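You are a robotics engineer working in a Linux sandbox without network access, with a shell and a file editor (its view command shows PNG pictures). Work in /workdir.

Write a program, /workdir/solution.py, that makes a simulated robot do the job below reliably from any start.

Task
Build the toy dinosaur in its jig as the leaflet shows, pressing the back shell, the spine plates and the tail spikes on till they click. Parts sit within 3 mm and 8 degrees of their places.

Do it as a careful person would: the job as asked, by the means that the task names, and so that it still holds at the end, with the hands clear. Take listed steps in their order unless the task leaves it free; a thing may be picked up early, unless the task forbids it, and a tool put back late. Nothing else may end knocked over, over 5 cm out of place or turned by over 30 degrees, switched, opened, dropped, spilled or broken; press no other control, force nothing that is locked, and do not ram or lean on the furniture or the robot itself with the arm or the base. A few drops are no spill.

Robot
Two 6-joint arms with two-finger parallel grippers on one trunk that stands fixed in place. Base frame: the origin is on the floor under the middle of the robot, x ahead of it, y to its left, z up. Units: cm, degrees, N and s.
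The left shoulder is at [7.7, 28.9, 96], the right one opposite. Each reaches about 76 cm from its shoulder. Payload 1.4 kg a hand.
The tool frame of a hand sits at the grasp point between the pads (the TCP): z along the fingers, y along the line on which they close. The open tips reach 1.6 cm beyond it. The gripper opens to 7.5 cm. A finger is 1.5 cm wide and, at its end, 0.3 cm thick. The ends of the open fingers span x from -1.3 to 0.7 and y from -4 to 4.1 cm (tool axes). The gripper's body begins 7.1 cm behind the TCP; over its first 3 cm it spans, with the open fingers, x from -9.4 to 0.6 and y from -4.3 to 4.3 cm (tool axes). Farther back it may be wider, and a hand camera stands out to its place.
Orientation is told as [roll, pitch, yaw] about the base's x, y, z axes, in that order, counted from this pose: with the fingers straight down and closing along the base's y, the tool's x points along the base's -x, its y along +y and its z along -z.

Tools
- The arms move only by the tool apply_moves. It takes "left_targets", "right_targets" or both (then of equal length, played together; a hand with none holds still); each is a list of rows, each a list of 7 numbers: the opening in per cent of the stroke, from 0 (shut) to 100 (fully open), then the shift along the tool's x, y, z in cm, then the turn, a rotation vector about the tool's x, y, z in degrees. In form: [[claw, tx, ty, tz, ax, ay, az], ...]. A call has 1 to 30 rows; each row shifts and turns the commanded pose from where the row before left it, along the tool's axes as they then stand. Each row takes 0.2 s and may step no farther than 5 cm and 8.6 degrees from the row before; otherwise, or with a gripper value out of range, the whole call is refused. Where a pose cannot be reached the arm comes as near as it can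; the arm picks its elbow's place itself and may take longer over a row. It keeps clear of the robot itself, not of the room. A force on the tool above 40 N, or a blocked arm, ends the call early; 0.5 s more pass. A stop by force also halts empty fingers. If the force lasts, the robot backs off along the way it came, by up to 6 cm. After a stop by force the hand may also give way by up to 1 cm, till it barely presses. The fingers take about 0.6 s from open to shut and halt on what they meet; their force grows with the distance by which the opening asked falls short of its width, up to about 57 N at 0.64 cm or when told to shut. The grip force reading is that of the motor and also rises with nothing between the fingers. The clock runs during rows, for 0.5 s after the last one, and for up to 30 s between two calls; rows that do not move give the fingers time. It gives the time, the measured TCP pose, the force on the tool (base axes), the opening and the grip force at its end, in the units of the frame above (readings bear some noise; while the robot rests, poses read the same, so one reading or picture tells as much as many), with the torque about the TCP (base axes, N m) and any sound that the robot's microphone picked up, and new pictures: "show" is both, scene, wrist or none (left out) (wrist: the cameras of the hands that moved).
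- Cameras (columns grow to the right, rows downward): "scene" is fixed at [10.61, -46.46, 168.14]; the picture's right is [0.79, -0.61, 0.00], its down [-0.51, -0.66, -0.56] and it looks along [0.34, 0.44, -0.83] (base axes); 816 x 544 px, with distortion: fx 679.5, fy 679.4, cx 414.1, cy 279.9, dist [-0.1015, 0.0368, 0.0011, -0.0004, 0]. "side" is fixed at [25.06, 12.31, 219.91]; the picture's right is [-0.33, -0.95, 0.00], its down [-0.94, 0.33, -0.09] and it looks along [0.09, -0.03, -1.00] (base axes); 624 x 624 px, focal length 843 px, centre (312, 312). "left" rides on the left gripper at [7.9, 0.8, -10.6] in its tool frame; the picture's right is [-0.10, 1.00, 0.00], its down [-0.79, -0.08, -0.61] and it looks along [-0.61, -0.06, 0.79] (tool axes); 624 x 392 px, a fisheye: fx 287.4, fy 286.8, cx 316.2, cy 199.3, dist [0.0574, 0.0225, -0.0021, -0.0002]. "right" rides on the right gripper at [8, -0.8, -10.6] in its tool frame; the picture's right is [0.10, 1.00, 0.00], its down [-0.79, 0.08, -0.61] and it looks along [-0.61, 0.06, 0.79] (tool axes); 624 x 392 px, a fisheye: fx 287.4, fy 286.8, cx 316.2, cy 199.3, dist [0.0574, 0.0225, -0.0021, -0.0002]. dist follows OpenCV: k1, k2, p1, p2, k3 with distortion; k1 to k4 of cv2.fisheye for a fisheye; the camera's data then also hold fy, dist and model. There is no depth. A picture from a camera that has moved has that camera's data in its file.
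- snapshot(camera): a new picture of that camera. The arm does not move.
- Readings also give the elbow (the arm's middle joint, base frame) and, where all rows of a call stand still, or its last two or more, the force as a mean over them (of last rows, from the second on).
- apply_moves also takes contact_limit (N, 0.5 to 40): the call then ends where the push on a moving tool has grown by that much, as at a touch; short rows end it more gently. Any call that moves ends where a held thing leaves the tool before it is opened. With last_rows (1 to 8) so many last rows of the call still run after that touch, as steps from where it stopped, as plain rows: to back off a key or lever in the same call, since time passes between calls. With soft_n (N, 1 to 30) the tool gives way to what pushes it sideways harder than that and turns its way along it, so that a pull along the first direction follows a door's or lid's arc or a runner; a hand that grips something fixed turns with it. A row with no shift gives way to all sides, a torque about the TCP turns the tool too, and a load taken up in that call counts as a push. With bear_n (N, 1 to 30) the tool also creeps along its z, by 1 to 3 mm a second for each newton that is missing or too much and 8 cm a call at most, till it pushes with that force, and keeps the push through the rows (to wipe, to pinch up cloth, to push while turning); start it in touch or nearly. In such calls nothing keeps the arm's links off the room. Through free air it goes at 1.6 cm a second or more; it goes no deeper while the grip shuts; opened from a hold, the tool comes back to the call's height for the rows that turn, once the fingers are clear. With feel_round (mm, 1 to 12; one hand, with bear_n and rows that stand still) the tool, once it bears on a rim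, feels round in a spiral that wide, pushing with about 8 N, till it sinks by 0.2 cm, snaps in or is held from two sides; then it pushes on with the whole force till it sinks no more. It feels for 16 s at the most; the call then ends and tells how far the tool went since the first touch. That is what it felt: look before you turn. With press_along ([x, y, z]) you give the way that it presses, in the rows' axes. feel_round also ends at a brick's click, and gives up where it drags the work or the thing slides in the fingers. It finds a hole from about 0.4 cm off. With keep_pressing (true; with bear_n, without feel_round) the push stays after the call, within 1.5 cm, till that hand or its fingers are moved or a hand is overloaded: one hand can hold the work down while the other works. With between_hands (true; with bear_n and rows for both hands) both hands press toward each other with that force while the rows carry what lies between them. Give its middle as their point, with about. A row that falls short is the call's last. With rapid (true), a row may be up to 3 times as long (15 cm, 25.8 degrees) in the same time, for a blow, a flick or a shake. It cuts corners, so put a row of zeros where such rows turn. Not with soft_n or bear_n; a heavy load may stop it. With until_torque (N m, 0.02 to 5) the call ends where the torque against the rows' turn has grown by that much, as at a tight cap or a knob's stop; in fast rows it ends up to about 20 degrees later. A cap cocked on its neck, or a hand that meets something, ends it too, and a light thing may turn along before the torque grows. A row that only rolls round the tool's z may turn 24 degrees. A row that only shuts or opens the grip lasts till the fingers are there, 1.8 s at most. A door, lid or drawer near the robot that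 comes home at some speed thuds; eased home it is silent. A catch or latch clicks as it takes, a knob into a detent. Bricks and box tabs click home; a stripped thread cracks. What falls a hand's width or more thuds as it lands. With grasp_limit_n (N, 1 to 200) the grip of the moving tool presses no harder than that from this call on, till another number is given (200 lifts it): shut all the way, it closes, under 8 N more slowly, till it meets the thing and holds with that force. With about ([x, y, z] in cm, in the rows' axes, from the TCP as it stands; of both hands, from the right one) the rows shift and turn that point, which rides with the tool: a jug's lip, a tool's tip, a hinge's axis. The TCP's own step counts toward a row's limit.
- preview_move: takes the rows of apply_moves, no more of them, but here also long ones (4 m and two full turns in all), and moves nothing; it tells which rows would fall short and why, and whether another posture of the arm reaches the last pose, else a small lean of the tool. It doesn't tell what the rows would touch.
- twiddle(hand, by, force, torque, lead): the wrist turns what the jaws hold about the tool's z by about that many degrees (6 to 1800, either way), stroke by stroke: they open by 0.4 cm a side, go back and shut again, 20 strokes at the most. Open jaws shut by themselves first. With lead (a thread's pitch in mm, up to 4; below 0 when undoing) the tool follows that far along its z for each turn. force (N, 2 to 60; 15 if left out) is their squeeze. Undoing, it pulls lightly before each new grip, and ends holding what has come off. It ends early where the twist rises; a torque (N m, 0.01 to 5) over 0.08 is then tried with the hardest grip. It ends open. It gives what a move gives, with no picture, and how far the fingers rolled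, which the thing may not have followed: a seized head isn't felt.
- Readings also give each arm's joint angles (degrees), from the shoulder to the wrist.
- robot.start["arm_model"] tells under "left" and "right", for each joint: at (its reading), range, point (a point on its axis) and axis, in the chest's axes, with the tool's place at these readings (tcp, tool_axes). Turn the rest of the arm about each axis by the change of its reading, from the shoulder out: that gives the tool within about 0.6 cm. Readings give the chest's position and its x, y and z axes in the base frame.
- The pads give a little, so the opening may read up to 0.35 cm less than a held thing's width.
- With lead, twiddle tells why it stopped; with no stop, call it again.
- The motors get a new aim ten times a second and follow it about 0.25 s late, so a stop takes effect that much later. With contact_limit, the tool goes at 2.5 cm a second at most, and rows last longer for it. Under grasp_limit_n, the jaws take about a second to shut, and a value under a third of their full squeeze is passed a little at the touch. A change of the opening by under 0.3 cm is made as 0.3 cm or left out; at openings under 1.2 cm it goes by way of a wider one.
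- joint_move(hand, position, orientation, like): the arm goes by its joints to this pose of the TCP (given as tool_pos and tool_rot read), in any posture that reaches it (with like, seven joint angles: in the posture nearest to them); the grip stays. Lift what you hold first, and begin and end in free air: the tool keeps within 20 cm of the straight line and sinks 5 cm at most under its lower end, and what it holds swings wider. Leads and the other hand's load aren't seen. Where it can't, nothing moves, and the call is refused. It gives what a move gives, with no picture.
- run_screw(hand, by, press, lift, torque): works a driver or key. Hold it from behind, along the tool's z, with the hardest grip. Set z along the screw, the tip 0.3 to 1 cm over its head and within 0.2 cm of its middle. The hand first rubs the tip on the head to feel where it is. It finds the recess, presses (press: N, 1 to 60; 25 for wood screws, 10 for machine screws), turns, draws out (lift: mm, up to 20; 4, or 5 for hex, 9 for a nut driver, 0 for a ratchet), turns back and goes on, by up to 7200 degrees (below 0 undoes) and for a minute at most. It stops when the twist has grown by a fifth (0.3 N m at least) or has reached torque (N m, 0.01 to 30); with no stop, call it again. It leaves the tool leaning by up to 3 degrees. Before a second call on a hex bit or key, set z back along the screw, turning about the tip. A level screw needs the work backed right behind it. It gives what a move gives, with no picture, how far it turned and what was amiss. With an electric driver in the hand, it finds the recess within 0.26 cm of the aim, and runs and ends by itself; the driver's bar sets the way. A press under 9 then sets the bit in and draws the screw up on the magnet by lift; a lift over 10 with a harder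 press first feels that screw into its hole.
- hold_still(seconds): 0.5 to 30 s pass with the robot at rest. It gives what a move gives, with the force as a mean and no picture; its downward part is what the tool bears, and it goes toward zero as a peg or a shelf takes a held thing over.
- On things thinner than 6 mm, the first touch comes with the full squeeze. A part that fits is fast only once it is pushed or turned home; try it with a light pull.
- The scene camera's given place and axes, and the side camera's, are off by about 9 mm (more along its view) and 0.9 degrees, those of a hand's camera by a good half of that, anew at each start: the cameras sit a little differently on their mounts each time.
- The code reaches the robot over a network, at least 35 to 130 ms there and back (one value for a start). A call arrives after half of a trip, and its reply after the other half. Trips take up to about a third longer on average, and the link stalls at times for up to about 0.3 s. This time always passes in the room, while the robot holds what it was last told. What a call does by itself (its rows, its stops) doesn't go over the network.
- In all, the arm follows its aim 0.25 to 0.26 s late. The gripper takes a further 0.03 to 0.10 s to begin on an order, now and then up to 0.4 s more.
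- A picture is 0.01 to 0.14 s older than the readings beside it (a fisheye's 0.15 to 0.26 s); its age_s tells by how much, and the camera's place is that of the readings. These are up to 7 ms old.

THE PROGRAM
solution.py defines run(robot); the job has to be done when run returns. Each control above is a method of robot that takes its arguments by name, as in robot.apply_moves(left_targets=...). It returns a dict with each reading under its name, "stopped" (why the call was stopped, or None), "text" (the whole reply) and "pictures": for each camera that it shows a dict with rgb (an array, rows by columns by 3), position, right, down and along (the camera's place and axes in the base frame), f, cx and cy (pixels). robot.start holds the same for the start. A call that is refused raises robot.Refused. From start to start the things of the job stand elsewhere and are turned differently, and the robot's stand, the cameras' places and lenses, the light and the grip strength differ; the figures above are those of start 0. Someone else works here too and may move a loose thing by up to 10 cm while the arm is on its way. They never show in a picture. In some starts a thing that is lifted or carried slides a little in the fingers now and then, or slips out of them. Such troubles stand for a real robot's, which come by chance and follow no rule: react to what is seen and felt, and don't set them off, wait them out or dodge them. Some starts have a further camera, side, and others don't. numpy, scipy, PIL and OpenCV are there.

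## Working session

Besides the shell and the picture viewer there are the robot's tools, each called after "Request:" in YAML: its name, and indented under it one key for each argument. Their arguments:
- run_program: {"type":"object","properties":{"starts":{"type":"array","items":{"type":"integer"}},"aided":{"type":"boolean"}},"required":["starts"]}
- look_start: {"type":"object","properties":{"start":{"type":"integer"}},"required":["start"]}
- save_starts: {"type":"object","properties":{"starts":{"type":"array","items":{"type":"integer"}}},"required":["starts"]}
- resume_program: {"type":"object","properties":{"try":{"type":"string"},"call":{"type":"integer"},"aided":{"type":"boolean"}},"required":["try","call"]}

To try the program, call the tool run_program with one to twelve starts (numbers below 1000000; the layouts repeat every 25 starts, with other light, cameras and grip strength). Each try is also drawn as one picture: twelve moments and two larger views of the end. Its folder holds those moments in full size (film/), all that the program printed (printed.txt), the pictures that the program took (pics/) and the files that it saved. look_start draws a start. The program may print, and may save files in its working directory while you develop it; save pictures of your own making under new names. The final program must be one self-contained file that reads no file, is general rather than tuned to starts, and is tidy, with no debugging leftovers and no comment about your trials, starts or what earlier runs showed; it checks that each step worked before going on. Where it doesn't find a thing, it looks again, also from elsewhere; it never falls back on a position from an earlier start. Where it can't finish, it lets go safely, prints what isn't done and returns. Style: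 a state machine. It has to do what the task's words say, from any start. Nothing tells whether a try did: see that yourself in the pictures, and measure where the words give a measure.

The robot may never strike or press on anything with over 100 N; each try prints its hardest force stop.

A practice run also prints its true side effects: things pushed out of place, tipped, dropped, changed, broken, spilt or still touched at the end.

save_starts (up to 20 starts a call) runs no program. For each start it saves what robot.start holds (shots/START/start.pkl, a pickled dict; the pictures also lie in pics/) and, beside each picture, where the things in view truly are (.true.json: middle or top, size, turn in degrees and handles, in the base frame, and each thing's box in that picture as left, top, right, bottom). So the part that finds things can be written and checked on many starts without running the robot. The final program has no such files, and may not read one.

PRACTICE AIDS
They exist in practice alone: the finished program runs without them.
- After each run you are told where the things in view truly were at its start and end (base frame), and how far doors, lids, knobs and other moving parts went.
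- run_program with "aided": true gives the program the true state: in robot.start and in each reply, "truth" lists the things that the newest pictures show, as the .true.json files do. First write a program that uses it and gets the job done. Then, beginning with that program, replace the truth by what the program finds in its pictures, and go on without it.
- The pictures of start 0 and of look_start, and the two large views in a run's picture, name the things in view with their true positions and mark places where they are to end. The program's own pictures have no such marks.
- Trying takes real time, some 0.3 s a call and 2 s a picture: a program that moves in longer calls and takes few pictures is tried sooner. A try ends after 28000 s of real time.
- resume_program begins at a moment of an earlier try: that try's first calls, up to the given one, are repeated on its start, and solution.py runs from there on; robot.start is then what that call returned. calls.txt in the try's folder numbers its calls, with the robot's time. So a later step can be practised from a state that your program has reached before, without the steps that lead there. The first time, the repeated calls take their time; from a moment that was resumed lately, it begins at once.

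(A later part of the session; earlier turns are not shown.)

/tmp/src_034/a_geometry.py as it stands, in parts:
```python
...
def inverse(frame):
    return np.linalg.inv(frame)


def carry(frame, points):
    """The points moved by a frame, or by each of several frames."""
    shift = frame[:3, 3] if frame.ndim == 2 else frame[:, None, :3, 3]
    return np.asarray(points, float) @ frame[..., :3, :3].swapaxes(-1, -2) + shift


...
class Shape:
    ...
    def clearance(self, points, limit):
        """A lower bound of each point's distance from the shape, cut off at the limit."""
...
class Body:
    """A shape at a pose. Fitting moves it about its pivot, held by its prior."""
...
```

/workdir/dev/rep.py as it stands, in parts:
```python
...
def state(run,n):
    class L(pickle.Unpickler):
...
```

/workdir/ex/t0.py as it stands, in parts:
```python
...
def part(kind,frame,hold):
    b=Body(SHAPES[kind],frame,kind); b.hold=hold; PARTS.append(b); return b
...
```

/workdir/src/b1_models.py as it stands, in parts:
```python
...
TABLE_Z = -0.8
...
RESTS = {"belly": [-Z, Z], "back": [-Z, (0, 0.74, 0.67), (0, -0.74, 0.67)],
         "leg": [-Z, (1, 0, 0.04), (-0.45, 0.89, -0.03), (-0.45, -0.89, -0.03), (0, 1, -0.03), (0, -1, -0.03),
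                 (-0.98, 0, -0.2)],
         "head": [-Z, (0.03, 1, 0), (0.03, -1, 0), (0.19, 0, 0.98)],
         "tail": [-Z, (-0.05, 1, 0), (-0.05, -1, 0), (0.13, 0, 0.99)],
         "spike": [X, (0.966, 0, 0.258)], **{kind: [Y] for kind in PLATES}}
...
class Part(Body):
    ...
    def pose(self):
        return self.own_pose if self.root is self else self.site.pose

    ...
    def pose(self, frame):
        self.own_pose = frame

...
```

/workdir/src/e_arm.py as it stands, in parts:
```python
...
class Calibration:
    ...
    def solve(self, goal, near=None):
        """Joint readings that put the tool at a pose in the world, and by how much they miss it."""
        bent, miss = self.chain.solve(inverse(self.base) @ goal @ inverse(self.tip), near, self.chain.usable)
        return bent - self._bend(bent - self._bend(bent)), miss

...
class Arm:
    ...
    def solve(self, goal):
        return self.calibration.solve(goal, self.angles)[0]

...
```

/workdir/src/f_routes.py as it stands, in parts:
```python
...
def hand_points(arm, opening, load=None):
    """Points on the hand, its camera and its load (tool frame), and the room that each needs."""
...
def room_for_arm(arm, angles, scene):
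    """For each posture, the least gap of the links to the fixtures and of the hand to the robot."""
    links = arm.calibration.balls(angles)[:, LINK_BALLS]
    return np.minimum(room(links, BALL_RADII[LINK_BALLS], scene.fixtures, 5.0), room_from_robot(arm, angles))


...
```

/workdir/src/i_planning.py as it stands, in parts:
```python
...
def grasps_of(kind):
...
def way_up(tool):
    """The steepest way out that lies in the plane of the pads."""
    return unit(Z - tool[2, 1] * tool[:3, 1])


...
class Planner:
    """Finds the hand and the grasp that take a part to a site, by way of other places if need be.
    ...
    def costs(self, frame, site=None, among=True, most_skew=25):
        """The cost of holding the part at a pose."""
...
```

```bash
cd /workdir && cat src/k_builder.py src/b2_leaflet.py
```

```text
# ---------------------------------------------------------------- the state machine

SURVEY_SPOTS = [(-8, 12), (14, 12), (14, 36), (-8, 36), (-8, -12), (14, -12), (14, -36), (-8, -36)]
FAR_SPOTS = [(24, 24), (24, -24), (0, 46), (0, -52), (22, 44), (22, -48)]
MOST_SETBACKS = 8


class Builder:
    """Each state is a method that does its share and returns the next state."""

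    def __init__(self, robot):
        self.robot, self.scene = robot, Scene()
        jig = rough_jig_position([robot.start["pictures"][side] for side in ("left", "right")], self.scene.bench)
        self.arms = [Arm(robot, side, pose(-jig)) for side in ("left", "right")]
        self.arms[0].partner, self.arms[1].partner = self.arms[::-1]
        self.hands = {arm: Hand(arm, self.scene) for arm in self.arms}
        self.views, self.move, self.target, self.aim = [], None, None, None
        self.mishap, self.setbacks, self.may_press, self.unchecked = None, 0, True, False

    def run(self, state):
        while state is not None:
            checkpoint(self, state)  # dev
            try:
                self.aim = None
                state = state()
            except (Mishap, self.robot.Refused) as mishap:
                note('MISHAP', mishap)  # dev
                self.mishap, self.setbacks = mishap, self.setbacks + 1
                if self.aim is not None and not isinstance(mishap, Upset):
                    self.scene.flops.append(self.aim)
                state = self.recover if self.setbacks < MOST_SETBACKS + 5 else self.report

    def park(self, arm):
        posture = parking(arm, self.scene)
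        if np.abs(arm.angles - posture).max() > 5:
            self.hands[arm].travel(posture)

    def look_at(self, point, distance):
        """A picture of a point, by the hand that gets the better one; or None."""
        options = [(cost + length(point - carry(arm.calibration.base, arm.chain.points[0])) / 10, k, angles)
                   for k, arm in enumerate(self.arms) for cost, angles in viewpoints(arm, point, distance, self.scene)[:1]]
        if not options:
            return None
        _, k, angles = min(options)
        arm = self.arms[k]
        self.park(arm.partner)
        arm.grip(STROKE)
        self.hands[arm].travel(angles)
        return self.scene.look(arm)

    def prepare(self):
        for arm in self.arms:
            arm.balance = neutral_balance(self.robot.start["pictures"][arm.side]["rgb"])
            arm.resync()
            arm.calibrate_mount()
            arm.grip(STROKE)
            self.scene.balance_colours(arm, self.scene.look(arm))
            self.views.append(self.scene.look(arm))
        return self.survey

    def survey(self):
        for spot in SURVEY_SPOTS:
            self.views.append(self.look_at(np.r_[spot, 0], 29))
        self.views = [view for view in self.views if view is not None]
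        frame = leaflet_pose(self.views)
        if frame is not None:
            self.scene.leaflet.pose, self.scene.leaflet.shape = frame, make_leaflet((0.6, 0.6, 0))
        Search(self.scene, self.views).run()
        self.views = []
        note('missing', self.scene.missing())  # dev
        return self.search

    def search(self):
        """Looks for what is missing: round where it was last seen, then everywhere."""
        spots, views = [spot + 8 * offset for spot in self.scene.last_seen for offset in ROUND_ABOUT], []
        for spot in spots + [np.r_[spot, 0] for spot in SURVEY_SPOTS + FAR_SPOTS]:
            if not self.scene.missing():
                break
            view = self.look_at(spot, 24)
            if view is not None:
                self.scene.review(view)
                views.append(view)
                found = Search(self.scene, views[-4:]).run() if len(views) > 1 else []
                note('found', [(p.name, p.centre.round(1), round(p.score, 2)) for p in found], 'missing', self.scene.missing())  # dev
        self.scene.last_seen = []
        return self.choose

    def choose(self):
        """Picks the next site to fill, and plans how."""
        sites = next((todo for step in self.scene.steps if (todo := [site for site in step if not site.done])), None)
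        if self.unchecked and (sites is None or sites[0].kind == "back"):
            return self.inspect
        if sites is None:
            return self.finish
        if self.target not in sites:
            self.target, self.setbacks = sites[0], 0
        if self.setbacks > MOST_SETBACKS:
            return self.finish
        if self.scene.last_seen:
            return self.search
        seated = self.target.part
        if seated is not None and seated.name == self.target.kind and self.may_press:
            return self.press_home
        parts = [part for part in self.scene.parts if part.name == self.target.kind and not part.fixed]
        if not parts:
            self.scene.last_seen.append(self.target.pose[:3, 3])
            raise Mishap(f"no {self.target.kind} is to be seen")
        self.move = next_move(self.scene, self.arms, parts if seated is None else [seated], self.target)
        note('PLAN', self.target.name, self.move.arm.side, 'cost %.1f' % self.move.cost, 'from', self.move.part.centre.round(1), 'to', self.move.site and self.move.site.name, self.move.pose[:3, 3].round(1), 'rough' * self.move.grasp.rough, self.move.grasp.frame[:3].T.round(2).tolist()[1:])  # dev
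        if not np.isfinite(self.move.cost):
            self.scene.forget(self.move.part)
            raise Mishap(f"no {self.target.kind} is within reach")
        self.setbacks += self.move.site is not self.target
        return self.fetch

    def fetch(self):
        move = self.move
        self.park(move.arm.partner)
        self.aim = move.arm, move.part.pose @ move.grasp.frame
        self.hands[move.arm].take(move.part, move.grasp)
        return self.deliver

    def deliver(self):
        move, self.may_press = self.move, True
        self.unchecked |= move.part.name != "back"
        self.park(move.arm.partner)
        self.aim = move.arm, (np.eye(4) if move.site is None else move.site.pose) @ move.pose @ move.grasp.frame
        if move.site is None:
            self.hands[move.arm].set_down(move.pose)
        else:
            self.hands[move.arm].insert(move.site, move.pose)
        return self.choose

    def press_home(self):
        """Presses home the part that sits loose in the target."""
        part, self.may_press = self.target.part, False
        poke = part.name == "back"
        grasps = make_pokes() if poke else [grasp.turned(turn) for grasp in grasps_of(part.name)
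                                            for turn in twins(part.name) if grasp.frame[2, 2] < -0.5]
        planner = Planner(self.scene, self.arms, part, grasps)
        move = planner.move(planner.costs(part.pose, None if poke else self.target), None, part.pose)
        note('PRESS', move.arm.side, 'cost %.1f' % move.cost, move.grasp.frame[:3].T.round(2).tolist()[1:])  # dev
        if np.isfinite(move.cost):
            self.park(move.arm.partner)
            self.aim = move.arm, part.pose @ move.grasp.frame
            (Hand.press_on if poke else Hand.press_in)(self.hands[move.arm], part, move.grasp)
        if not self.target.done:
            raise Mishap(f"the {part.name} does not snap")
        return self.choose

    def inspect(self):
        """Looks the work over from both sides, and forgets the limbs that are not in their places."""
        self.unchecked = False
        limbs = {site.part: [] for site in itertools.chain(*self.scene.steps[1:3]) if site.part is not None}
        for arm, y in zip(self.arms, (6, -8)):
            self.park(arm.partner)
            for _, posture in viewpoints(arm, np.array([0, y, 5]), 20, self.scene)[:1]:
                self.hands[arm].travel(posture)
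                view = self.hands[arm].look(*limbs)
                for part, qualities in limbs.items():
                    if view.faces(part) and share_in_sight(part, view.eye, self.scene.bodies(part) + view.blockers) > 0.3:
                        qualities.append(part.quality)
        note('INSPECT', *('%s %s %s' % (p.name, np.round(q, 2), show(twist_between(p.site.pose, p.pose, p.pivot))) for p, q in limbs.items()))  # dev
        for part, qualities in limbs.items():
            if max(qualities, default=1) < 0.35 and not self.scene.steps[3][0].done:
                self.scene.forget(part)
        return self.choose

    def recover(self):
        """Gets the hands clear after a mishap."""
        for arm, hand in self.hands.items():
            if arm.held is None and arm.opening == 0:
                arm.grip(max(arm.width + 1, 1.5))
            if arm.pose[2, 3] < 15:
                with contextlib.suppress(Mishap):
                    hand.relax()
                    hand.rise(3)
            with contextlib.suppress(self.robot.Refused):
                arm.resync()
        return self.replan if any(arm.held for arm in self.arms) else self.choose

    def replan(self):
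        """Finds where the held part can go with the grasp that the hand has now."""
        arm = next(arm for arm in self.arms if arm.held is not None)
        hold, part = self.hands[arm].hold, arm.held
        planner = Planner(self.scene, self.arms, part, [hold, *grasps_of(part.name)])
        start = np.full((2, len(planner.grasps)), np.inf)
        start[self.arms.index(arm), 0] = 0
        ends, direct = planner.ends(self.target), not (hold.rough or isinstance(self.mishap, Stuck))
        self.move = planner.plan(self.target, start, ends, direct and self.setbacks <= MOST_SETBACKS)
        if not np.isfinite(self.move.cost):
            self.move = planner.detour(self.target, start, ends)
        note('REPLAN', 'cost %.1f' % self.move.cost, 'to', self.move.site and self.move.site.name, self.move.pose[:3, 3].round(1))  # dev
        return self.deliver if np.isfinite(self.move.cost) else self.finish

    def finish(self):
        for arm in self.arms:
            self.park(arm)
        return self.report

    def report(self):
        todo = [site.name for step in self.scene.steps for site in step if not site.done]
        print("Not done: " + ", ".join(todo) if todo else "The dinosaur is built.")


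def run(robot):
    builder = Builder(robot)
    builder.run(builder.prepare)


# ---------------------------------------------------------------- what the leaflet shows

# Per kind of part, how it goes home: the point of it that has to be steered, the height over its seat at which
# it is clear of everything there, by how much it stands off along its own x below that, the heights at which
# it meets a rim, and the height and the sideways miss under which it has surely gone in.
Entry = collections.namedtuple("Entry", "key clear aside gates inside leeway", defaults=[0.45])
ENTRIES = {"belly": Entry((0, 0, -2), 1.5, 0, (0.6,), 0.4),
           "leg": Entry((-0.3, 0, 4.35), 4.9, 0.6, (1.15,), 0.55),
           "head": Entry((-0.3, 0, 1.05), 1.7, 0.5, (1.4,), 0.6),
           "tail": Entry((-0.3, 0, 1.05), 1.7, 0.5, (1.4,), 0.6),
           "back": Entry((0, 0, -0.6), 2.0, 0, (0.95, 0.62), 0.42),
           "spike": Entry((0, 0, -0.63), 0.63, 0, (0.65,), 0.33, 0.35),
           **{kind: Entry((0, 0, -0.7), 0.7, 0, (0.72,), 0.36, 0.35) for kind in PLATES}}
# Per kind of part, by how much it may be shifted and turned as it sits in its place, along and about the jig's axes.
PLAY = {"belly": ([0.08, 0.15, 0.01], [0.4, 1, 1]), "back": ([0.1, 0.17, 0.08], [0.7, 1.5, 1]),
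        "leg": ([0.15, 0.18, 0.02], [2, 1.5, 2.5]), "head": ([0.15, 0.18, 0.01], [0.7, 6, 2.5]),
        "tail": ([0.15, 0.18, 0.01], [0.7, 6, 2.5]), **{kind: ([0.12, 0.12, 0.05], 2.5) for kind in ("spike", *PLATES)}}


class Site:
    """A place for a part: on the bench, or on the part that sits in another site."""

    def __init__(self, name, kind, host, position, yaw=0, snaps=False):
        self.name, self.kind, self.host, self.snaps = name, kind, host, snaps
        self.local = pose(position, rotation(Z * yaw))
        self.part, self.done = None, False

    @property
    def pose(self):
        if self.host is None:
            return self.local
        return (self.host.pose if self.host.part is None else self.host.part.pose) @ self.local

    @property
    def ideal(self):
        """The pose that it has if every part under it sits just where it should."""
        return self.local if self.host is None else self.host.ideal @ self.local

    @property
    def rolls(self):
        """Whether a push at its side would roll the part that it is on."""
        return self.host is not None and self.host.kind in ("head", "tail") and self.kind in PLATES

    def takes(self, kind):
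        """Whether a part of this kind can be put here now. Any plate stands in any slot."""
        fits = kind == self.kind or kind in PLATES and self.kind in (None, *PLATES)
        return fits and self.part is None and (self.host is None or self.host.done)


def make_steps():
    """The leaflet's steps, each a list of sites that may be filled in any order."""
    small, medium, large = PLATES
    belly = Site("belly shell", "belly", None, (0, 0, 5.87), 90)
    legs = [Site("leg", "leg", belly, (x, 2.75 * side, -4.87), 90 * side) for x in (3.2, -3.2) for side in (1, -1)]
    head = Site("head", "head", belly, (6.85, 0, -1.67))
    tail = Site("tail", "tail", belly, (-6.85, 0, -1.67), 180)
    back = Site("back shell", "back", belly, (0, 0, 0), snaps=True)
    ridge = [Site(kind + " on the back", kind, back, (x, 0, z), snaps=True)
             for (x, z), kind in zip(BACK_SLOTS, (small, medium, large, medium, small))]
    ends = [Site(f"{kind} on the {host.name}", kind, host, (x, 0, z), snaps=True)
            for (x, z), kind, host in zip([NECK_SLOT, *TAIL_SLOTS], (small, medium, small), (head, tail, tail))]
    spikes = [Site("tail spike", "spike", tail, hole, snaps=True) for hole in CLUB_HOLES]
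    return [[belly], legs, [head, tail], [back], ridge, ends, spikes]


def make_rack_slots():
    return [Site("rack", None, None, (x, -25.76 - 5 * k, 1.2), 90) for x in (5, 10.5) for k in range(4)]
```

```bash
cd /workdir && cat src/f_routes.py && cat dev/t_sp.py dev/t_fl2.py && sed -n 1,60p src/e_arm.py
```

```text
# ---------------------------------------------------------------- room and routes

def make_finger_points():
    """Points on the finger at +y and on its pad, close together near the tip."""
    levels, points, z = np.array(FINGER_LEVELS)[::-1].T, [], FINGERTIP
    while z > levels[0, 0]:
        spacing = 0.3 + 0.13 * (FINGERTIP - z)
        back, inner, outer = (np.interp(z, levels[0], column) for column in levels[1:])
        back, front = min(back, -PAD_EDGE), PAD_EDGE if z > -2 else 0.45
        points += [(x, y, z) for x in np.linspace(back, front, int((front - back) / spacing) + 2) for y in (inner, outer)]
        z -= spacing
    return np.array(points)


FINGER_POINTS = make_finger_points()
PALM_POINTS = np.array([(x, y, z) for x in np.linspace(-9.4, 0.7, 7) for y in np.linspace(-4.4, 4.4, 6)
                        for z in (-5.5, -6.9, -11) if z == -6.9 or x < -9 or z < -7 and abs(y) > 4])
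WRIST_POINTS = np.vstack([level(z, 3.2, 3.2, 2, 8, -4.4) for z in (-13, -16, -20)])


def hand_points(arm, opening, load=None):
    """Points on the hand, its camera and its load (tool frame), and the room that each needs."""
    finger = FINGER_POINTS + Y * opening / 2
    points = np.vstack([finger, finger * [1, -1, 1], PALM_POINTS, WRIST_POINTS])
    needs = 0.07 * np.maximum(-points[:, 2], 0)
    rod = np.linspace(carry(arm.mount, -Z), (0, 0, -14), 5)
    carried = np.zeros((0, 3)) if load is None else load
    return np.vstack([points, rod, carried]), np.r_[needs, 2.0, np.full(4, 1.4), np.zeros(len(carried))]


def room(points, needs, bodies, limit=1.0, floor=TABLE_Z):
    """For each set of points, the least gap between them and the floor or the bodies, up to a limit."""
    gaps, reach = points[..., 2] - floor, limit + needs.max()
    corners = box(*np.c_[points.min((0, 1)), points.max((0, 1))].ravel())
    for body in bodies:
        to_body, (low, high) = inverse(body.pose), body.shape.bounds + [[-reach], [reach]]
        span = carry(to_body, corners)
        if (span.max(0) > low).all() and (span.min(0) < high).all():
            local = carry(to_body, points)
            near = ((local > low) & (local < high)).all(-1)
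            gaps[near] = np.minimum(gaps[near], body.shape.clearance(local[near], reach))
    return np.minimum((gaps - needs).min(1), limit)


def room_from_robot(arm, angles):
    """For each posture, the gap between the hand and the robot's beam, shoulder and upper arm."""
    tools, joints, _ = arm.chain.joints(angles)
    hull = np.vstack([box(-0.4, 0.4, -4.1, 4.1, 1.6, 1.6)[::2], PALM.corners, WRIST_POINTS, arm.mount[:3, 3]])
    points = carry(tools, hull)
    beyond = np.maximum(BEAM.bounds[0] - points, points - BEAM.bounds[1])
    gaps = np.linalg.norm(np.maximum(beyond, 0), axis=-1) + np.minimum(beyond.max(-1), 0)
    for start, end, radius in ((joints[:, 0] - 4 * Z, joints[:, 0] + 4 * Z, 7.3), (joints[:, 1], joints[:, 2], 4.4)):
        offset, along = points - start[:, None], (end - start)[:, None]
        share = np.clip((offset * along).sum(-1) / (along * along).sum(-1), 0, 1)
        gaps = np.minimum(gaps, np.linalg.norm(offset - share[..., None] * along, axis=-1) - radius)
    gaps[:, -1] -= 1.6
    return gaps.min(1) - 0.6


def room_for_arm(arm, angles, scene):
    """For each posture, the least gap of the links to the fixtures and of the hand to the robot."""
    links = arm.calibration.balls(angles)[:, LINK_BALLS]
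    return np.minimum(room(links, BALL_RADII[LINK_BALLS], scene.fixtures, 5.0), room_from_robot(arm, angles))


def room_from_partner(arm, angles):
    own, other = arm.calibration.balls(angles), arm.partner.calibration.balls(arm.partner.angles)
    return (np.linalg.norm(own[:, :, None] - other, axis=-1) - BALL_RADII - BALL_RADII[:, None]).min((1, 2))


def reach(arm, frames, scene):
    """Postures for poses in the world, and how awkward each is (inf where it is out of reach)."""
    angles, miss = arm.calibration.solve(frames)
    low, high = arm.chain.safe
    spare, gap = np.minimum(angles - low, high - angles), room_for_arm(arm, angles, scene)
    cost = np.maximum(1 - spare / [10, 10, 25, 10, 20, 8], 0) ** 2 @ [1, 1, 3, 1, 1, 1] + 4 * np.maximum(1 - gap / 2.5, 0) ** 2
    return angles, np.where((miss < 0.02) & (spare.min(1) > 0) & (gap > 0.6), cost, np.inf)


def find_route(arm, goal, scene):
    """Postures that lead from the present one to the goal through free air, as low as is safe; or None."""
    load = None if arm.held is None else carry(arm.grasp, arm.held.shape.skin)
    points, needs = hand_points(arm, max(arm.opening, arm.width), load)
    ends, bodies = np.array([arm.angles, goal]), scene.bodies(arm.held)

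    def gaps(postures):
        return np.min([room(carry(arm.calibration.tool(postures), points), needs, bodies, 2.0),
                       room_for_arm(arm, postures, scene) + 0.8, room_from_partner(arm, postures)], axis=0)

    def clear(route, margin):
        marks = carry(arm.chain.forward(route), [(0, 0, 0), (9, 0, -10), (-9, 0, -10)])
        counts = np.linalg.norm(np.diff(marks, axis=0), axis=2).max(1) / 1.2 + 2
        path = np.vstack([np.linspace(a, b, int(n)) for a, b, n in zip(route, route[1:], counts)])
        away = np.linalg.norm(arm.chain.forward(path)[:, None, :3, 3] - marks[[0, -1], 0], axis=2)
        wanted = np.minimum((end_gaps + 0.25 * away).min(1), margin)
        return all((gaps(path[k::3]) >= wanted[k::3]).all() for k in range(min(3, len(path))))

    end_gaps = np.minimum(gaps(ends), 1.4) - 0.3
    chance, tools = np.random.default_rng(0), arm.chain.forward(ends)
    for attempt in range(200):
        shifts = np.tile(Z * 2.5 * attempt, (2, 1))
        if attempt > 5:
            shifts = Z * chance.uniform(0, 16, (2, 1)) - tools[:, :3, 2] * chance.uniform(0, 14, (2, 1))
            shifts += chance.normal(0, min(0.15 * attempt, 10), (2, 3)) * [1, 1, 0.2]
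        frames = np.array([shifted(tool, shift) for tool, shift in zip(tools, shifts)])
        route = np.vstack([ends[:1], arm.chain.solve(frames, ends, arm.chain.safe, 0.05)[0], ends[1:]])
        if clear(route, 1.8 if attempt < 40 else 1.0):
            return np.repeat(route, [1, 2, 2, 1], axis=0)
    return None


def parking(arm, scene):
    """A folded posture, swung as far outward as the room allows."""
    postures = np.array([[swing, -12, 108, 62, 90, 0] for swing in range(-30, 31, 10)], float)
    return postures[np.argmax(np.minimum(room_for_arm(arm, postures, scene), 4.0))]


def viewpoints(arm, target, distance, scene, aside=0.0):
    """Free postures from which the camera sees a point ahead or aside, the steep and easy ones first."""
    outward = heading(target - carry(arm.calibration.base, arm.chain.points[0]))
    sight = carry(arm.mount, distance * unit([aside, -0.15, 1]))
    yaws, pitches = np.array(list(itertools.product(range(-90, 91, 30), range(30, -41, -10)))).T
    frames = np.array([pose(target) @ turned(Z * (outward + yaw)) @ turned(Y * pitch) @ DOWN @ pose(-sight)
                       for yaw, pitch in zip(yaws, pitches)])
    angles, cost = reach(arm, frames, scene)
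    points, needs = hand_points(arm, STROKE)
    free = np.minimum(room(carry(frames, points), needs, scene.bodies(), 2.5), room_for_arm(arm, angles, scene))
    eyes = carry(frames, arm.mount[:3, 3])
    hidden = first_hit([arm.beam], target, unit(eyes - target))[0] < distance
    cost += np.where((free < 2.5) | hidden, np.inf, ((pitches - 30) / 25) ** 2 + (yaws / 70) ** 2)
    return [(cost[k], angles[k]) for k in np.argsort(cost) if np.isfinite(cost[k])]


def side_viewpoints(arm, scene):
    """Postures from which the camera sees the part in the other hand from the side, the best first."""
    holder, load, found = arm.partner, arm.partner.held, []
    bodies = gripper(holder.pose, holder.width) + scene.bodies(load)
    for distance, aside in itertools.product((18, 21, 25, 30, 36), (-1, 0, 1)):
        for _, angles in viewpoints(arm, load.centre, distance, scene, aside):
            eye = carry(arm.calibration.tool(angles), arm.mount[:3, 3])
            squareness = abs(unit(eye - load.centre) @ holder.pose[:3, 1])
            if squareness > 0.5 and room_from_partner(arm, angles[None])[0] > 1:
                seen = share_in_sight(load, eye, bodies)
                found += [(squareness * np.sqrt(seen) / distance, angles)] * int(seen > 0.15)
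    return [angles for _, angles in sorted(found, key=lambda pair: -pair[0])]
from rep import *
import time
run,n=sys.argv[1],int(sys.argv[2])
b=state(run,n); sc=b.scene; sc.flops=[]
p=[p for p in sc.parts if p.name=='spike' and not p.fixed][0]
tg=b.target
print(p.pose.round(2), tg.pose[:3,3])
pl=Planner(sc,b.arms,p,grasps_of('spike'))
t=time.time(); ends=pl.ends(tg); st=pl.costs(p.pose); print(time.time()-t)
for k,g in enumerate(pl.grasps):
    if np.isfinite(ends[:,:,k]).any() or np.isfinite(st[:,k]).any():
        print(k,g.frame[:3,1].round(1),g.frame[:3,2].round(2),'start',st[:,k].round(1),'end',ends[:,:,k].min(0).round(1),np.isfinite(ends[:,:,k]).sum())
from rep import *
b=state('034_start42',1682); sc=b.scene; sc.flops=[]
p=[p for p in sc.parts if p.name=='small plate' and not p.fixed][0]
pl=Planner(sc,b.arms,p,grasps_of(p.name))
S=np.min([pl.costs(f) for f in pl.on_mat(p.pose[:3,:3],np.zeros(3),2.0)[:300:5]],0)
E=np.min([pl.costs(f,s) for s,f in pl.stops(b.target)],0)
for k,g in enumerate(pl.grasps):
    if g.width>1 and g.frame[0,1]>0 and .3<abs(g.frame[1,2])<.95 and g.frame[1,2]*(p.pose[2,1])<0 and g.frame[2,2]<0: print(k,'z',g.frame[:3,2].round(2),'x',g.frame[:3,0].round(1),g.frame[:3,3].round(2),S[:,k].round(1),E[:,k].round(1))
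print()
for k,g in enumerate(pl.grasps):
    if g.width>1 and g.frame[0,1]<0 and .3<abs(g.frame[1,2])<.95 and g.frame[1,2]*(p.pose[2,1])<0 and g.frame[2,2]<0: print(k,'z',g.frame[:3,2].round(2),'x',g.frame[:3,0].round(1),g.frame[:3,3].round(2),S[:,k].round(1),E[:,k].round(1))


# ---------------------------------------------------------------- arms

JOINT_STIFFNESS = np.radians([8000, 8000, 8000, 1000, 1000, 1000])  # N cm per degree
JOINT_FRICTION = np.array([0.18, 0.78, 0.5, 0.35, 0.3, 0.25])  # degrees by which a joint trails
RELUCTANCE = np.array([0.3, 0.15, 0.2, 0.03, 0.03, 0.03])  # of each joint, to take part in a fine correction
FIX_WEIGHTS = np.array([1, 1, 0.5, 0, 0, 0.2])
GEAR_PLAY = 0.15
STROKE = 7.5
ROW_SHIFT, ROW_TURN, ROW_SWING = 3.5, 8.0, 9.0
BALL_RADII = np.array([5, 6, 5, 4.7, 4.7, 5, 4.6, 4.2, 8, 4.5, 2])
LINK_BALLS = slice(0, 8)


class Calibration:
    """Where the tool truly is at given joint readings: a Kalman filter on the arm's flaws.

    Each joint has an offset, a passing drift, a flex under gravity and gear play.
    The arm's base and the tool each have a small twist besides.
    """

    DRIFT = np.array([0.1, 0.1, 0.12, 0.2, 0.15, 0.15])

    def __init__(self, chain, base):
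        self.chain, self.base, self.tip = chain, base, np.eye(4)
        self.flaws = np.array([np.zeros(6), np.zeros(6), [0, 0.02, 0.015, 0.05, 0.05, 0],
                               [-GEAR_PLAY, 0, 0, 0, -0.07, -0.05]])
        self.covariance = np.diag(np.r_[0.8, 0.8, 0.8, 3, 3, 3, self.DRIFT, 0, 0.01, 0.01, 0.02, 0.02, 0,
                                        0.04, 0, 0, 0, 0.04, 0.04, 2.5, 2.5, 1.2, 0.4, 0.8, 1.5,
                                        0.15, 0.15, 0.15, 0.4, 0.4, 0.4] ** 2)
        self.angles, self.play = chain.home, np.zeros(6)

    def _terms(self, angles):
        tool, points, axes = self.chain.joints(angles)
        masses = np.repeat((tool[..., :3, 3] - 9 * tool[..., :3, 2])[..., None, :], 6, -2)
        masses[..., 1, :] = (masses[..., 1, :] + points[..., 2, :]) / 2
        load = (axes * np.cross(masses - points, -Z)).sum(-1)
        return np.stack(np.broadcast_arrays(1.0, 1.0, load, self.play), -2)

    def _bend(self, angles):
        return (self.flaws * self._terms(angles)).sum(-2)

    def tool(self, angles):
        return self.base @ self.chain.forward(angles + self._bend(angles)) @ self.tip

    def balls(self, angles):
        """The centres of balls, of BALL_RADII, that cover the arm's links and its hand."""
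        tool, points, _ = self.chain.joints(angles + self._bend(angles))
        shoulder, elbow, wrist, motor = np.moveaxis(points[..., 1:5, :], -2, 0)
        hand = np.moveaxis(carry(tool, [(-4.4, 0, -16.6), (-4.4, 0, -7), (0, 0, -1), (8, 0, -10.6)]), -2, 0)
        centres = [(shoulder + elbow) / 2, *np.linspace(elbow, wrist, 5), hand[0] + 6.5 * unit(motor - hand[0]), *hand]
        return carry(self.base, np.stack(centres, -2))

    def solve(self, goal, near=None):
        """Joint readings that put the tool at a pose in the world, and by how much they miss it."""
        bent, miss = self.chain.solve(inverse(self.base) @ goal @ inverse(self.tip), near, self.chain.usable)
        return bent - self._bend(bent - self._bend(bent)), miss

    def advance(self, angles):
```

```bash
cd /workdir/dev && cat rep.py | head -40; cat > why.py <<'E'
from rep import *
def why(pl,arm,frame,grasp,site=None):
    tool=frame@grasp.frame
    lean=np.degrees(np.arccos(-tool[2,2])); skew=np.degrees(np.arcsin(abs(tool[2,1])-1e-9))
    out='lean %.0f skew %.0f camz %.1f'%(lean,skew,carry(tool,arm.mount[:3,3])[2])
    ang,miss=arm.calibration.solve(tool)
    out+=' miss %.2f arm %.1f'%(miss,room_for_arm(arm,ang[None],pl.scene)[0])
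    bodies=pl.scene.bodies(pl.part)+[Body(pl.part.shape,frame)]
    points,needs=hand_points(arm,grasp.opening)
    lifts = way_up(tool) * np.array([0, 0.6, 1.3, 2.2, 3.4, 5])[:, None, None]
    P=(carry(tool,points)+lifts+0.07*Z)
    N=np.tile(needs,6); Q=P.reshape(-1,3); L=np.tile(points,(6,1))
    g=Q[:,2]-TABLE_Z-N; k=g.argmin(); res=[('floor',g[k],L[k])]
    for b in bodies:
        g=b.shape.clearance(carry(inverse(b.pose),Q),3)-N; k=g.argmin(); res.append((getattr(b,'name',None),g[k],L[k]))
    res.sort(key=lambda r:r[1])
    return out+' '+'; '.join('%s %.2f %s'%(n,g,np.round(l,1)) for n,g,l in res[:2])
E
cat > t_sp2.py <<'E'
from why import *
b=state('034_start35',1477); sc=b.scene; sc.flops=[]
p=[p for p in sc.parts if p.name=='spike' and not p.fixed][0]
tg=b.target
print(p.pose.round(2), tg.pose[:3,3]); print(RESTS['spike'])
pl=Planner(sc,b.arms,p,grasps_of('spike'))
ends=pl.ends(tg); st=pl.costs(p.pose)
for k,g in enumerate(pl.grasps):
    if (np.isfinite(ends[:,:,k]).any() or np.isfinite(st[:,k]).any()) and g.frame[0,2]>0.7 and g.frame[2,2]>-0.7:
        print(k,'y',g.frame[:3,1].round(1),'z',g.frame[:3,2].round(2),g.frame[:3,3].round(2),'start',st[:,k].round(1),'end',ends[:,:,k].min(0).round(1),np.isfinite(ends[:,:,k]).sum(0))
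        print('     ',why(pl,b.arms[1],p.pose,g))
E
python3 t_sp2.py
```

```text
from lib import *
def replies(run):
    f=open(glob.glob(f'/workdir/runs/{run}/replies.pkl')[0],'rb'); st=pickle.load(f); out=[]
    while True:
        try: out.append(pickle.load(f))
        except EOFError: return st,out
def picture(out,n):
    p=dict(list(out[n-1][2]['pictures'].values())[0]); p['rgb']=cv2.imdecode(p['rgb'],1); return p
def joint_history(run,side):
    st,out=replies(run); ch=Chain(st,side); cmd=None; H=[]
    for i,(name,kw,r) in enumerate(out):
        if isinstance(r,str): continue
        q=ch.solve(read_pose(r,side),np.array(r[side+'_joint angles'])[MOTORS])[0]
        if name=='joint_move' and kw['hand']==side:
            ro,pi,ya=kw['orientation']; cmd=pose(kw['position'],rotation(Z*ya)@rotation(Y*pi)@rotation(X*ro))@DOWN; n=1
        elif side+'_targets' in kw and cmd is not None:
            n=0
            for row in kw[side+'_targets']: cmd=cmd@pose(row[1:4],rotation(row[4:])); n+=any(abs(v)>0 for v in row[1:])
        else: continue
        H.append((i+1,n,ch.solve(cmd,q)[0],q,r))
    return ch,H
import io
def state(run,n):
    class L(pickle.Unpickler):
        def persistent_load(s,p): return None if p[0]=='robot' else globals()[p[1]] if p[0]=='class' else SHAPES[p[1]] if p[0]=='shape' else p[1]
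    f=open(f'/workdir/runs/{run}/states.pkl','rb'); best=None
    while True:
        try: s=pickle.load(f)
        except EOFError: break
        if s[0]<=n: best=s
    b=L(io.BytesIO(best[3])).load()
    for p in b.scene.parts+[x for x in [b.move and b.move.part] if x]:
        if 'pose' in p.__dict__: p.own_pose=p.__dict__.pop('pose')
    return b
def view_at(b,out,n):
    r=out[n-1][2]; side=list(r['pictures'])[0]; arm=[a for a in b.arms if a.side==side][0]; arm.read(r)
    v=View(picture(out,n),arm.pose@arm.mount,arm.balance); v.pivot=inverse(arm.mount)[:3,3]; v.riders=gripper(inverse(arm.mount),arm.width); v.prior=(v.pose,np.linalg.inv(arm.calibration.doubt()))
    return arm,v
if __name__=='__main__':
    from plot import grid
[[ -0.13   0.86   0.5    9.72]
 [  0.22   0.51  -0.83 -15.26]
 [ -0.97  -0.    -0.26   0.81]
 [  0.     0.     0.     1.  ]] [ -0.73  -17.383   5.62 ]
[array([1., 0., 0.]), (0.966, 0, 0.258)]
32 y [0. 1. 0.] z [0.87 0.   0.5 ] [-1.11  0.    0.18] start [inf 0.9] end [inf inf] [0 0]
      lean 15 skew 0 camz 9.8 miss 0.00 arm 5.0 mat 0.14 [0.8 1.4 1.6];  0.45 [0.8 1.  1.6]
33 y [0. 1. 0.] z [0.92 0.   0.38] [-1.18  0.    0.33] start [inf 0.3] end [inf inf] [0 0]
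      lean 8 skew 0 camz 11.1 miss 0.00 arm 5.0 mat 0.22 [0.8 1.4 1.6];  0.45 [0.1 1.  1.3]
34 y [0. 1. 0.] z [0.97 0.   0.26] [-1.24  0.    0.49] start [inf  0.] end [inf inf] [0 0]
      lean 0 skew 0 camz 12.3 miss 0.00 arm 5.0 mat 0.32 [0.8 1.4 1.6];  0.45 [0.1 1.  1.3]
35 y [0. 1. 0.] z [0.99 0.   0.13] [-1.27  0.    0.65] start [inf 0.3] end [inf inf] [0 0]
      lean 7 skew 0 camz 13.3 miss 0.00 arm 5.0 mat 0.22 [-0.8  1.4  1.6];  0.44 [0.1 1.  1.3]
36 y [0. 1. 0.] z [1. 0. 0.] [-1.28  0.    0.82] start [inf 0.8] end [inf inf] [0 0]
      lean 15 skew 0 camz 14.0 miss 0.00 arm 5.0 mat 0.14 [-0.8  1.4  1.6];  0.44 [-0.2  1.   1.3]
37 y [0. 1. 0.] z [ 0.99  0.   -0.13] [-1.27  0.    1.06] start [inf 1.8] end [inf inf] [0 0]
      lean 22 skew 0 camz 14.5 miss 0.00 arm 4.1 mat 0.04 [-0.8  1.4  1.6];  0.45 [0.1 1.  1.3]
38 y [0. 1. 0.] z [ 0.97  0.   -0.26] [-1.24  0.    1.25] start [inf 5.3] end [inf inf] [0 0]
      lean 30 skew 0 camz 14.8 miss 0.00 arm 2.5 mat -0.03 [-0.8  1.4  1.6]; racks 0.25 [-9.4 -4.4 -5.5]
40 y [0. 1. 0.] z [ 0.87  0.   -0.5 ] [-1.11  0.    1.56] start [inf inf] end [11.6  8.5] [2 3]
      lean 45 skew 0 camz 14.7 miss 0.00 arm 3.4 floor -0.78 [-9.4  4.4 -5.5]; mat -0.68 [-9.4 -2.6 -6.9]
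41 y [0. 1. 0.] z [ 0.79  0.   -0.61] [-1.02  0.    1.69] start [inf inf] end [10.3  7.1] [2 5]
      lean 52 skew 0 camz 14.2 miss 0.00 arm 0.5 floor -2.25 [-9.4  4.4 -5.5]; racks -0.83 [-6.  -4.4 -6.9]
82 y [ 0. -1.  0.] z [0.97 0.   0.26] [-1.24  0.    0.49] start [inf  0.] end [inf inf] [0 0]
      lean 0 skew 0 camz 12.3 miss 0.00 arm 5.0 mat 0.32 [-0.8 -1.4  1.6];  0.45 [-0.2 -1.   1.3]
83 y [ 0. -1.  0.] z [0.99 0.   0.13] [-1.27  0.    0.65] start [inf 0.3] end [inf inf] [0 0]
      lean 7 skew 0 camz 11.2 miss 0.00 arm 5.0 mat 0.22 [ 0.8 -1.4  1.6];  0.44 [-0.2 -1.   1.3]
84 y [ 0. -1.  0.] z [1. 0. 0.] [-1.28  0.    0.82] start [inf 0.8] end [inf inf] [0 0]
      lean 15 skew 0 camz 9.8 miss 0.00 arm 5.0 mat 0.14 [ 0.8 -1.4  1.6];  0.44 [-0.8 -1.   1.3]
85 y [ 0. -1.  0.] z [ 0.99  0.   -0.13] [-1.27  0.    1.06] start [inf 1.8] end [inf inf] [0 0]
      lean 22 skew 0 camz 8.3 miss 0.00 arm 5.0 mat 0.04 [ 0.8 -1.4  1.6];  0.45 [-0.2 -1.   1.3]
86 y [ 0. -1.  0.] z [ 0.97  0.   -0.26] [-1.24  0.    1.25] start [inf 3.8] end [inf inf] [0 0]
      lean 30 skew 0 camz 6.6 miss 0.00 arm 5.0 mat -0.03 [ 0.8 -1.4  1.6];  0.45 [-0.2 -1.   1.3]
128 y [0. 1. 0.] z [0.87 0.   0.5 ] [-1.24  0.    0.1 ] start [inf 3.9] end [inf inf] [0 0]
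      lean 15 skew 0 camz 9.9 miss 0.00 arm 5.0 mat 0.28 [0.8 1.4 1.6];  0.46 [0.4 1.  1.3]
129 y [0. 1. 0.] z [0.92 0.   0.38] [-1.32  0.    0.27] start [inf 3.7] end [inf inf] [0 0]
      lean 8 skew 0 camz 11.3 miss 0.00 arm 5.0 mat 0.37 [0.8 1.4 1.6];  0.44 [0.4 1.  1.3]
130 y [0. 1. 0.] z [0.97 0.   0.26] [-1.38  0.    0.45] start [inf 3.7] end [inf inf] [0 0]
      lean 0 skew 0 camz 12.5 miss 0.00 arm 5.0  0.45 [0.8 1.  1.3]; mat 0.47 [0.8 1.4 1.6]
131 y [0. 1. 0.] z [0.99 0.   0.13] [-1.42  0.    0.63] start [inf 3.7] end [inf inf] [0 0]
      lean 7 skew 0 camz 13.4 miss 0.00 arm 5.0 mat 0.37 [-0.8  1.4  1.6];  0.45 [0.8 1.  1.3]
132 y [0. 1. 0.] z [1. 0. 0.] [-1.43  0.    0.82] start [inf 3.9] end [inf inf] [0 0]
      lean 15 skew 0 camz 14.2 miss 0.00 arm 5.0 mat 0.28 [-0.8  1.4  1.6];  0.47 [0.  1.  1.6]
133 y [0. 1. 0.] z [ 0.99  0.   -0.13] [-1.42  0.    1.06] start [inf 4.4] end [inf inf] [0 0]
      lean 22 skew 0 camz 14.7 miss 0.00 arm 4.2 mat 0.18 [-0.8  1.4  1.6];  0.45 [0.8 1.  1.6]
134 y [0. 1. 0.] z [ 0.97  0.   -0.26] [-1.38  0.    1.25] start [inf 6.2] end [inf inf] [0 0]
      lean 30 skew 0 camz 15.0 miss 0.00 arm 2.6 mat 0.11 [-0.8  1.4  1.6]; racks 0.39 [-9.4 -4.4 -5.5]
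136 y [0. 1. 0.] z [ 0.87  0.   -0.5 ] [-1.24  0.    1.56] start [inf inf] end [15.3 12.3] [2 3]
      lean 45 skew 0 camz 14.8 miss 0.00 arm 3.5 mat -0.72 [-9.4 -4.4 -5.5]; racks -0.70 [-5.6 -3.1 -3.9]
137 y [0. 1. 0.] z [ 0.79  0.   -0.61] [-1.13  0.    1.69] start [inf inf] end [13.9 10.7] [2 5]
      lean 52 skew 0 camz 14.4 miss 0.00 arm 0.6 floor -2.14 [-9.4  4.4 -5.5]; mat -0.88 [-9.4 -2.6 -6.9]
178 y [ 0. -1.  0.] z [0.97 0.   0.26] [-1.38  0.    0.45] start [inf 3.7] end [inf inf] [0 0]
      lean 0 skew 0 camz 12.5 miss 0.00 arm 5.0  0.45 [-0.8 -1.   1.3]; mat 0.47 [-0.8 -1.4  1.6]
179 y [ 0. -1.  0.] z [0.99 0.   0.13] [-1.42  0.    0.63] start [inf 3.7] end [inf inf] [0 0]
      lean 7 skew 0 camz 11.3 miss 0.00 arm 5.0 mat 0.37 [ 0.8 -1.4  1.6];  0.45 [-0.8 -1.   1.3]
180 y [ 0. -1.  0.] z [1. 0. 0.] [-1.43  0.    0.82] start [inf 3.9] end [inf inf] [0 0]
      lean 15 skew 0 camz 10.0 miss 0.00 arm 5.0 mat 0.28 [ 0.8 -1.4  1.6];  0.47 [-0.8 -1.   1.6]
181 y [ 0. -1.  0.] z [ 0.99  0.   -0.13] [-1.42  0.    1.06] start [inf 4.4] end [inf inf] [0 0]
      lean 22 skew 0 camz 8.4 miss 0.00 arm 5.0 mat 0.18 [ 0.8 -1.4  1.6];  0.45 [-0.8 -1.   1.6]
182 y [ 0. -1.  0.] z [ 0.97  0.   -0.26] [-1.38  0.    1.25] start [inf  6.] end [inf inf] [0 0]
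      lean 30 skew 0 camz 6.8 miss 0.00 arm 5.0 mat 0.11 [ 0.8 -1.4  1.6];  0.44 [-0.5 -1.   1.6]
```

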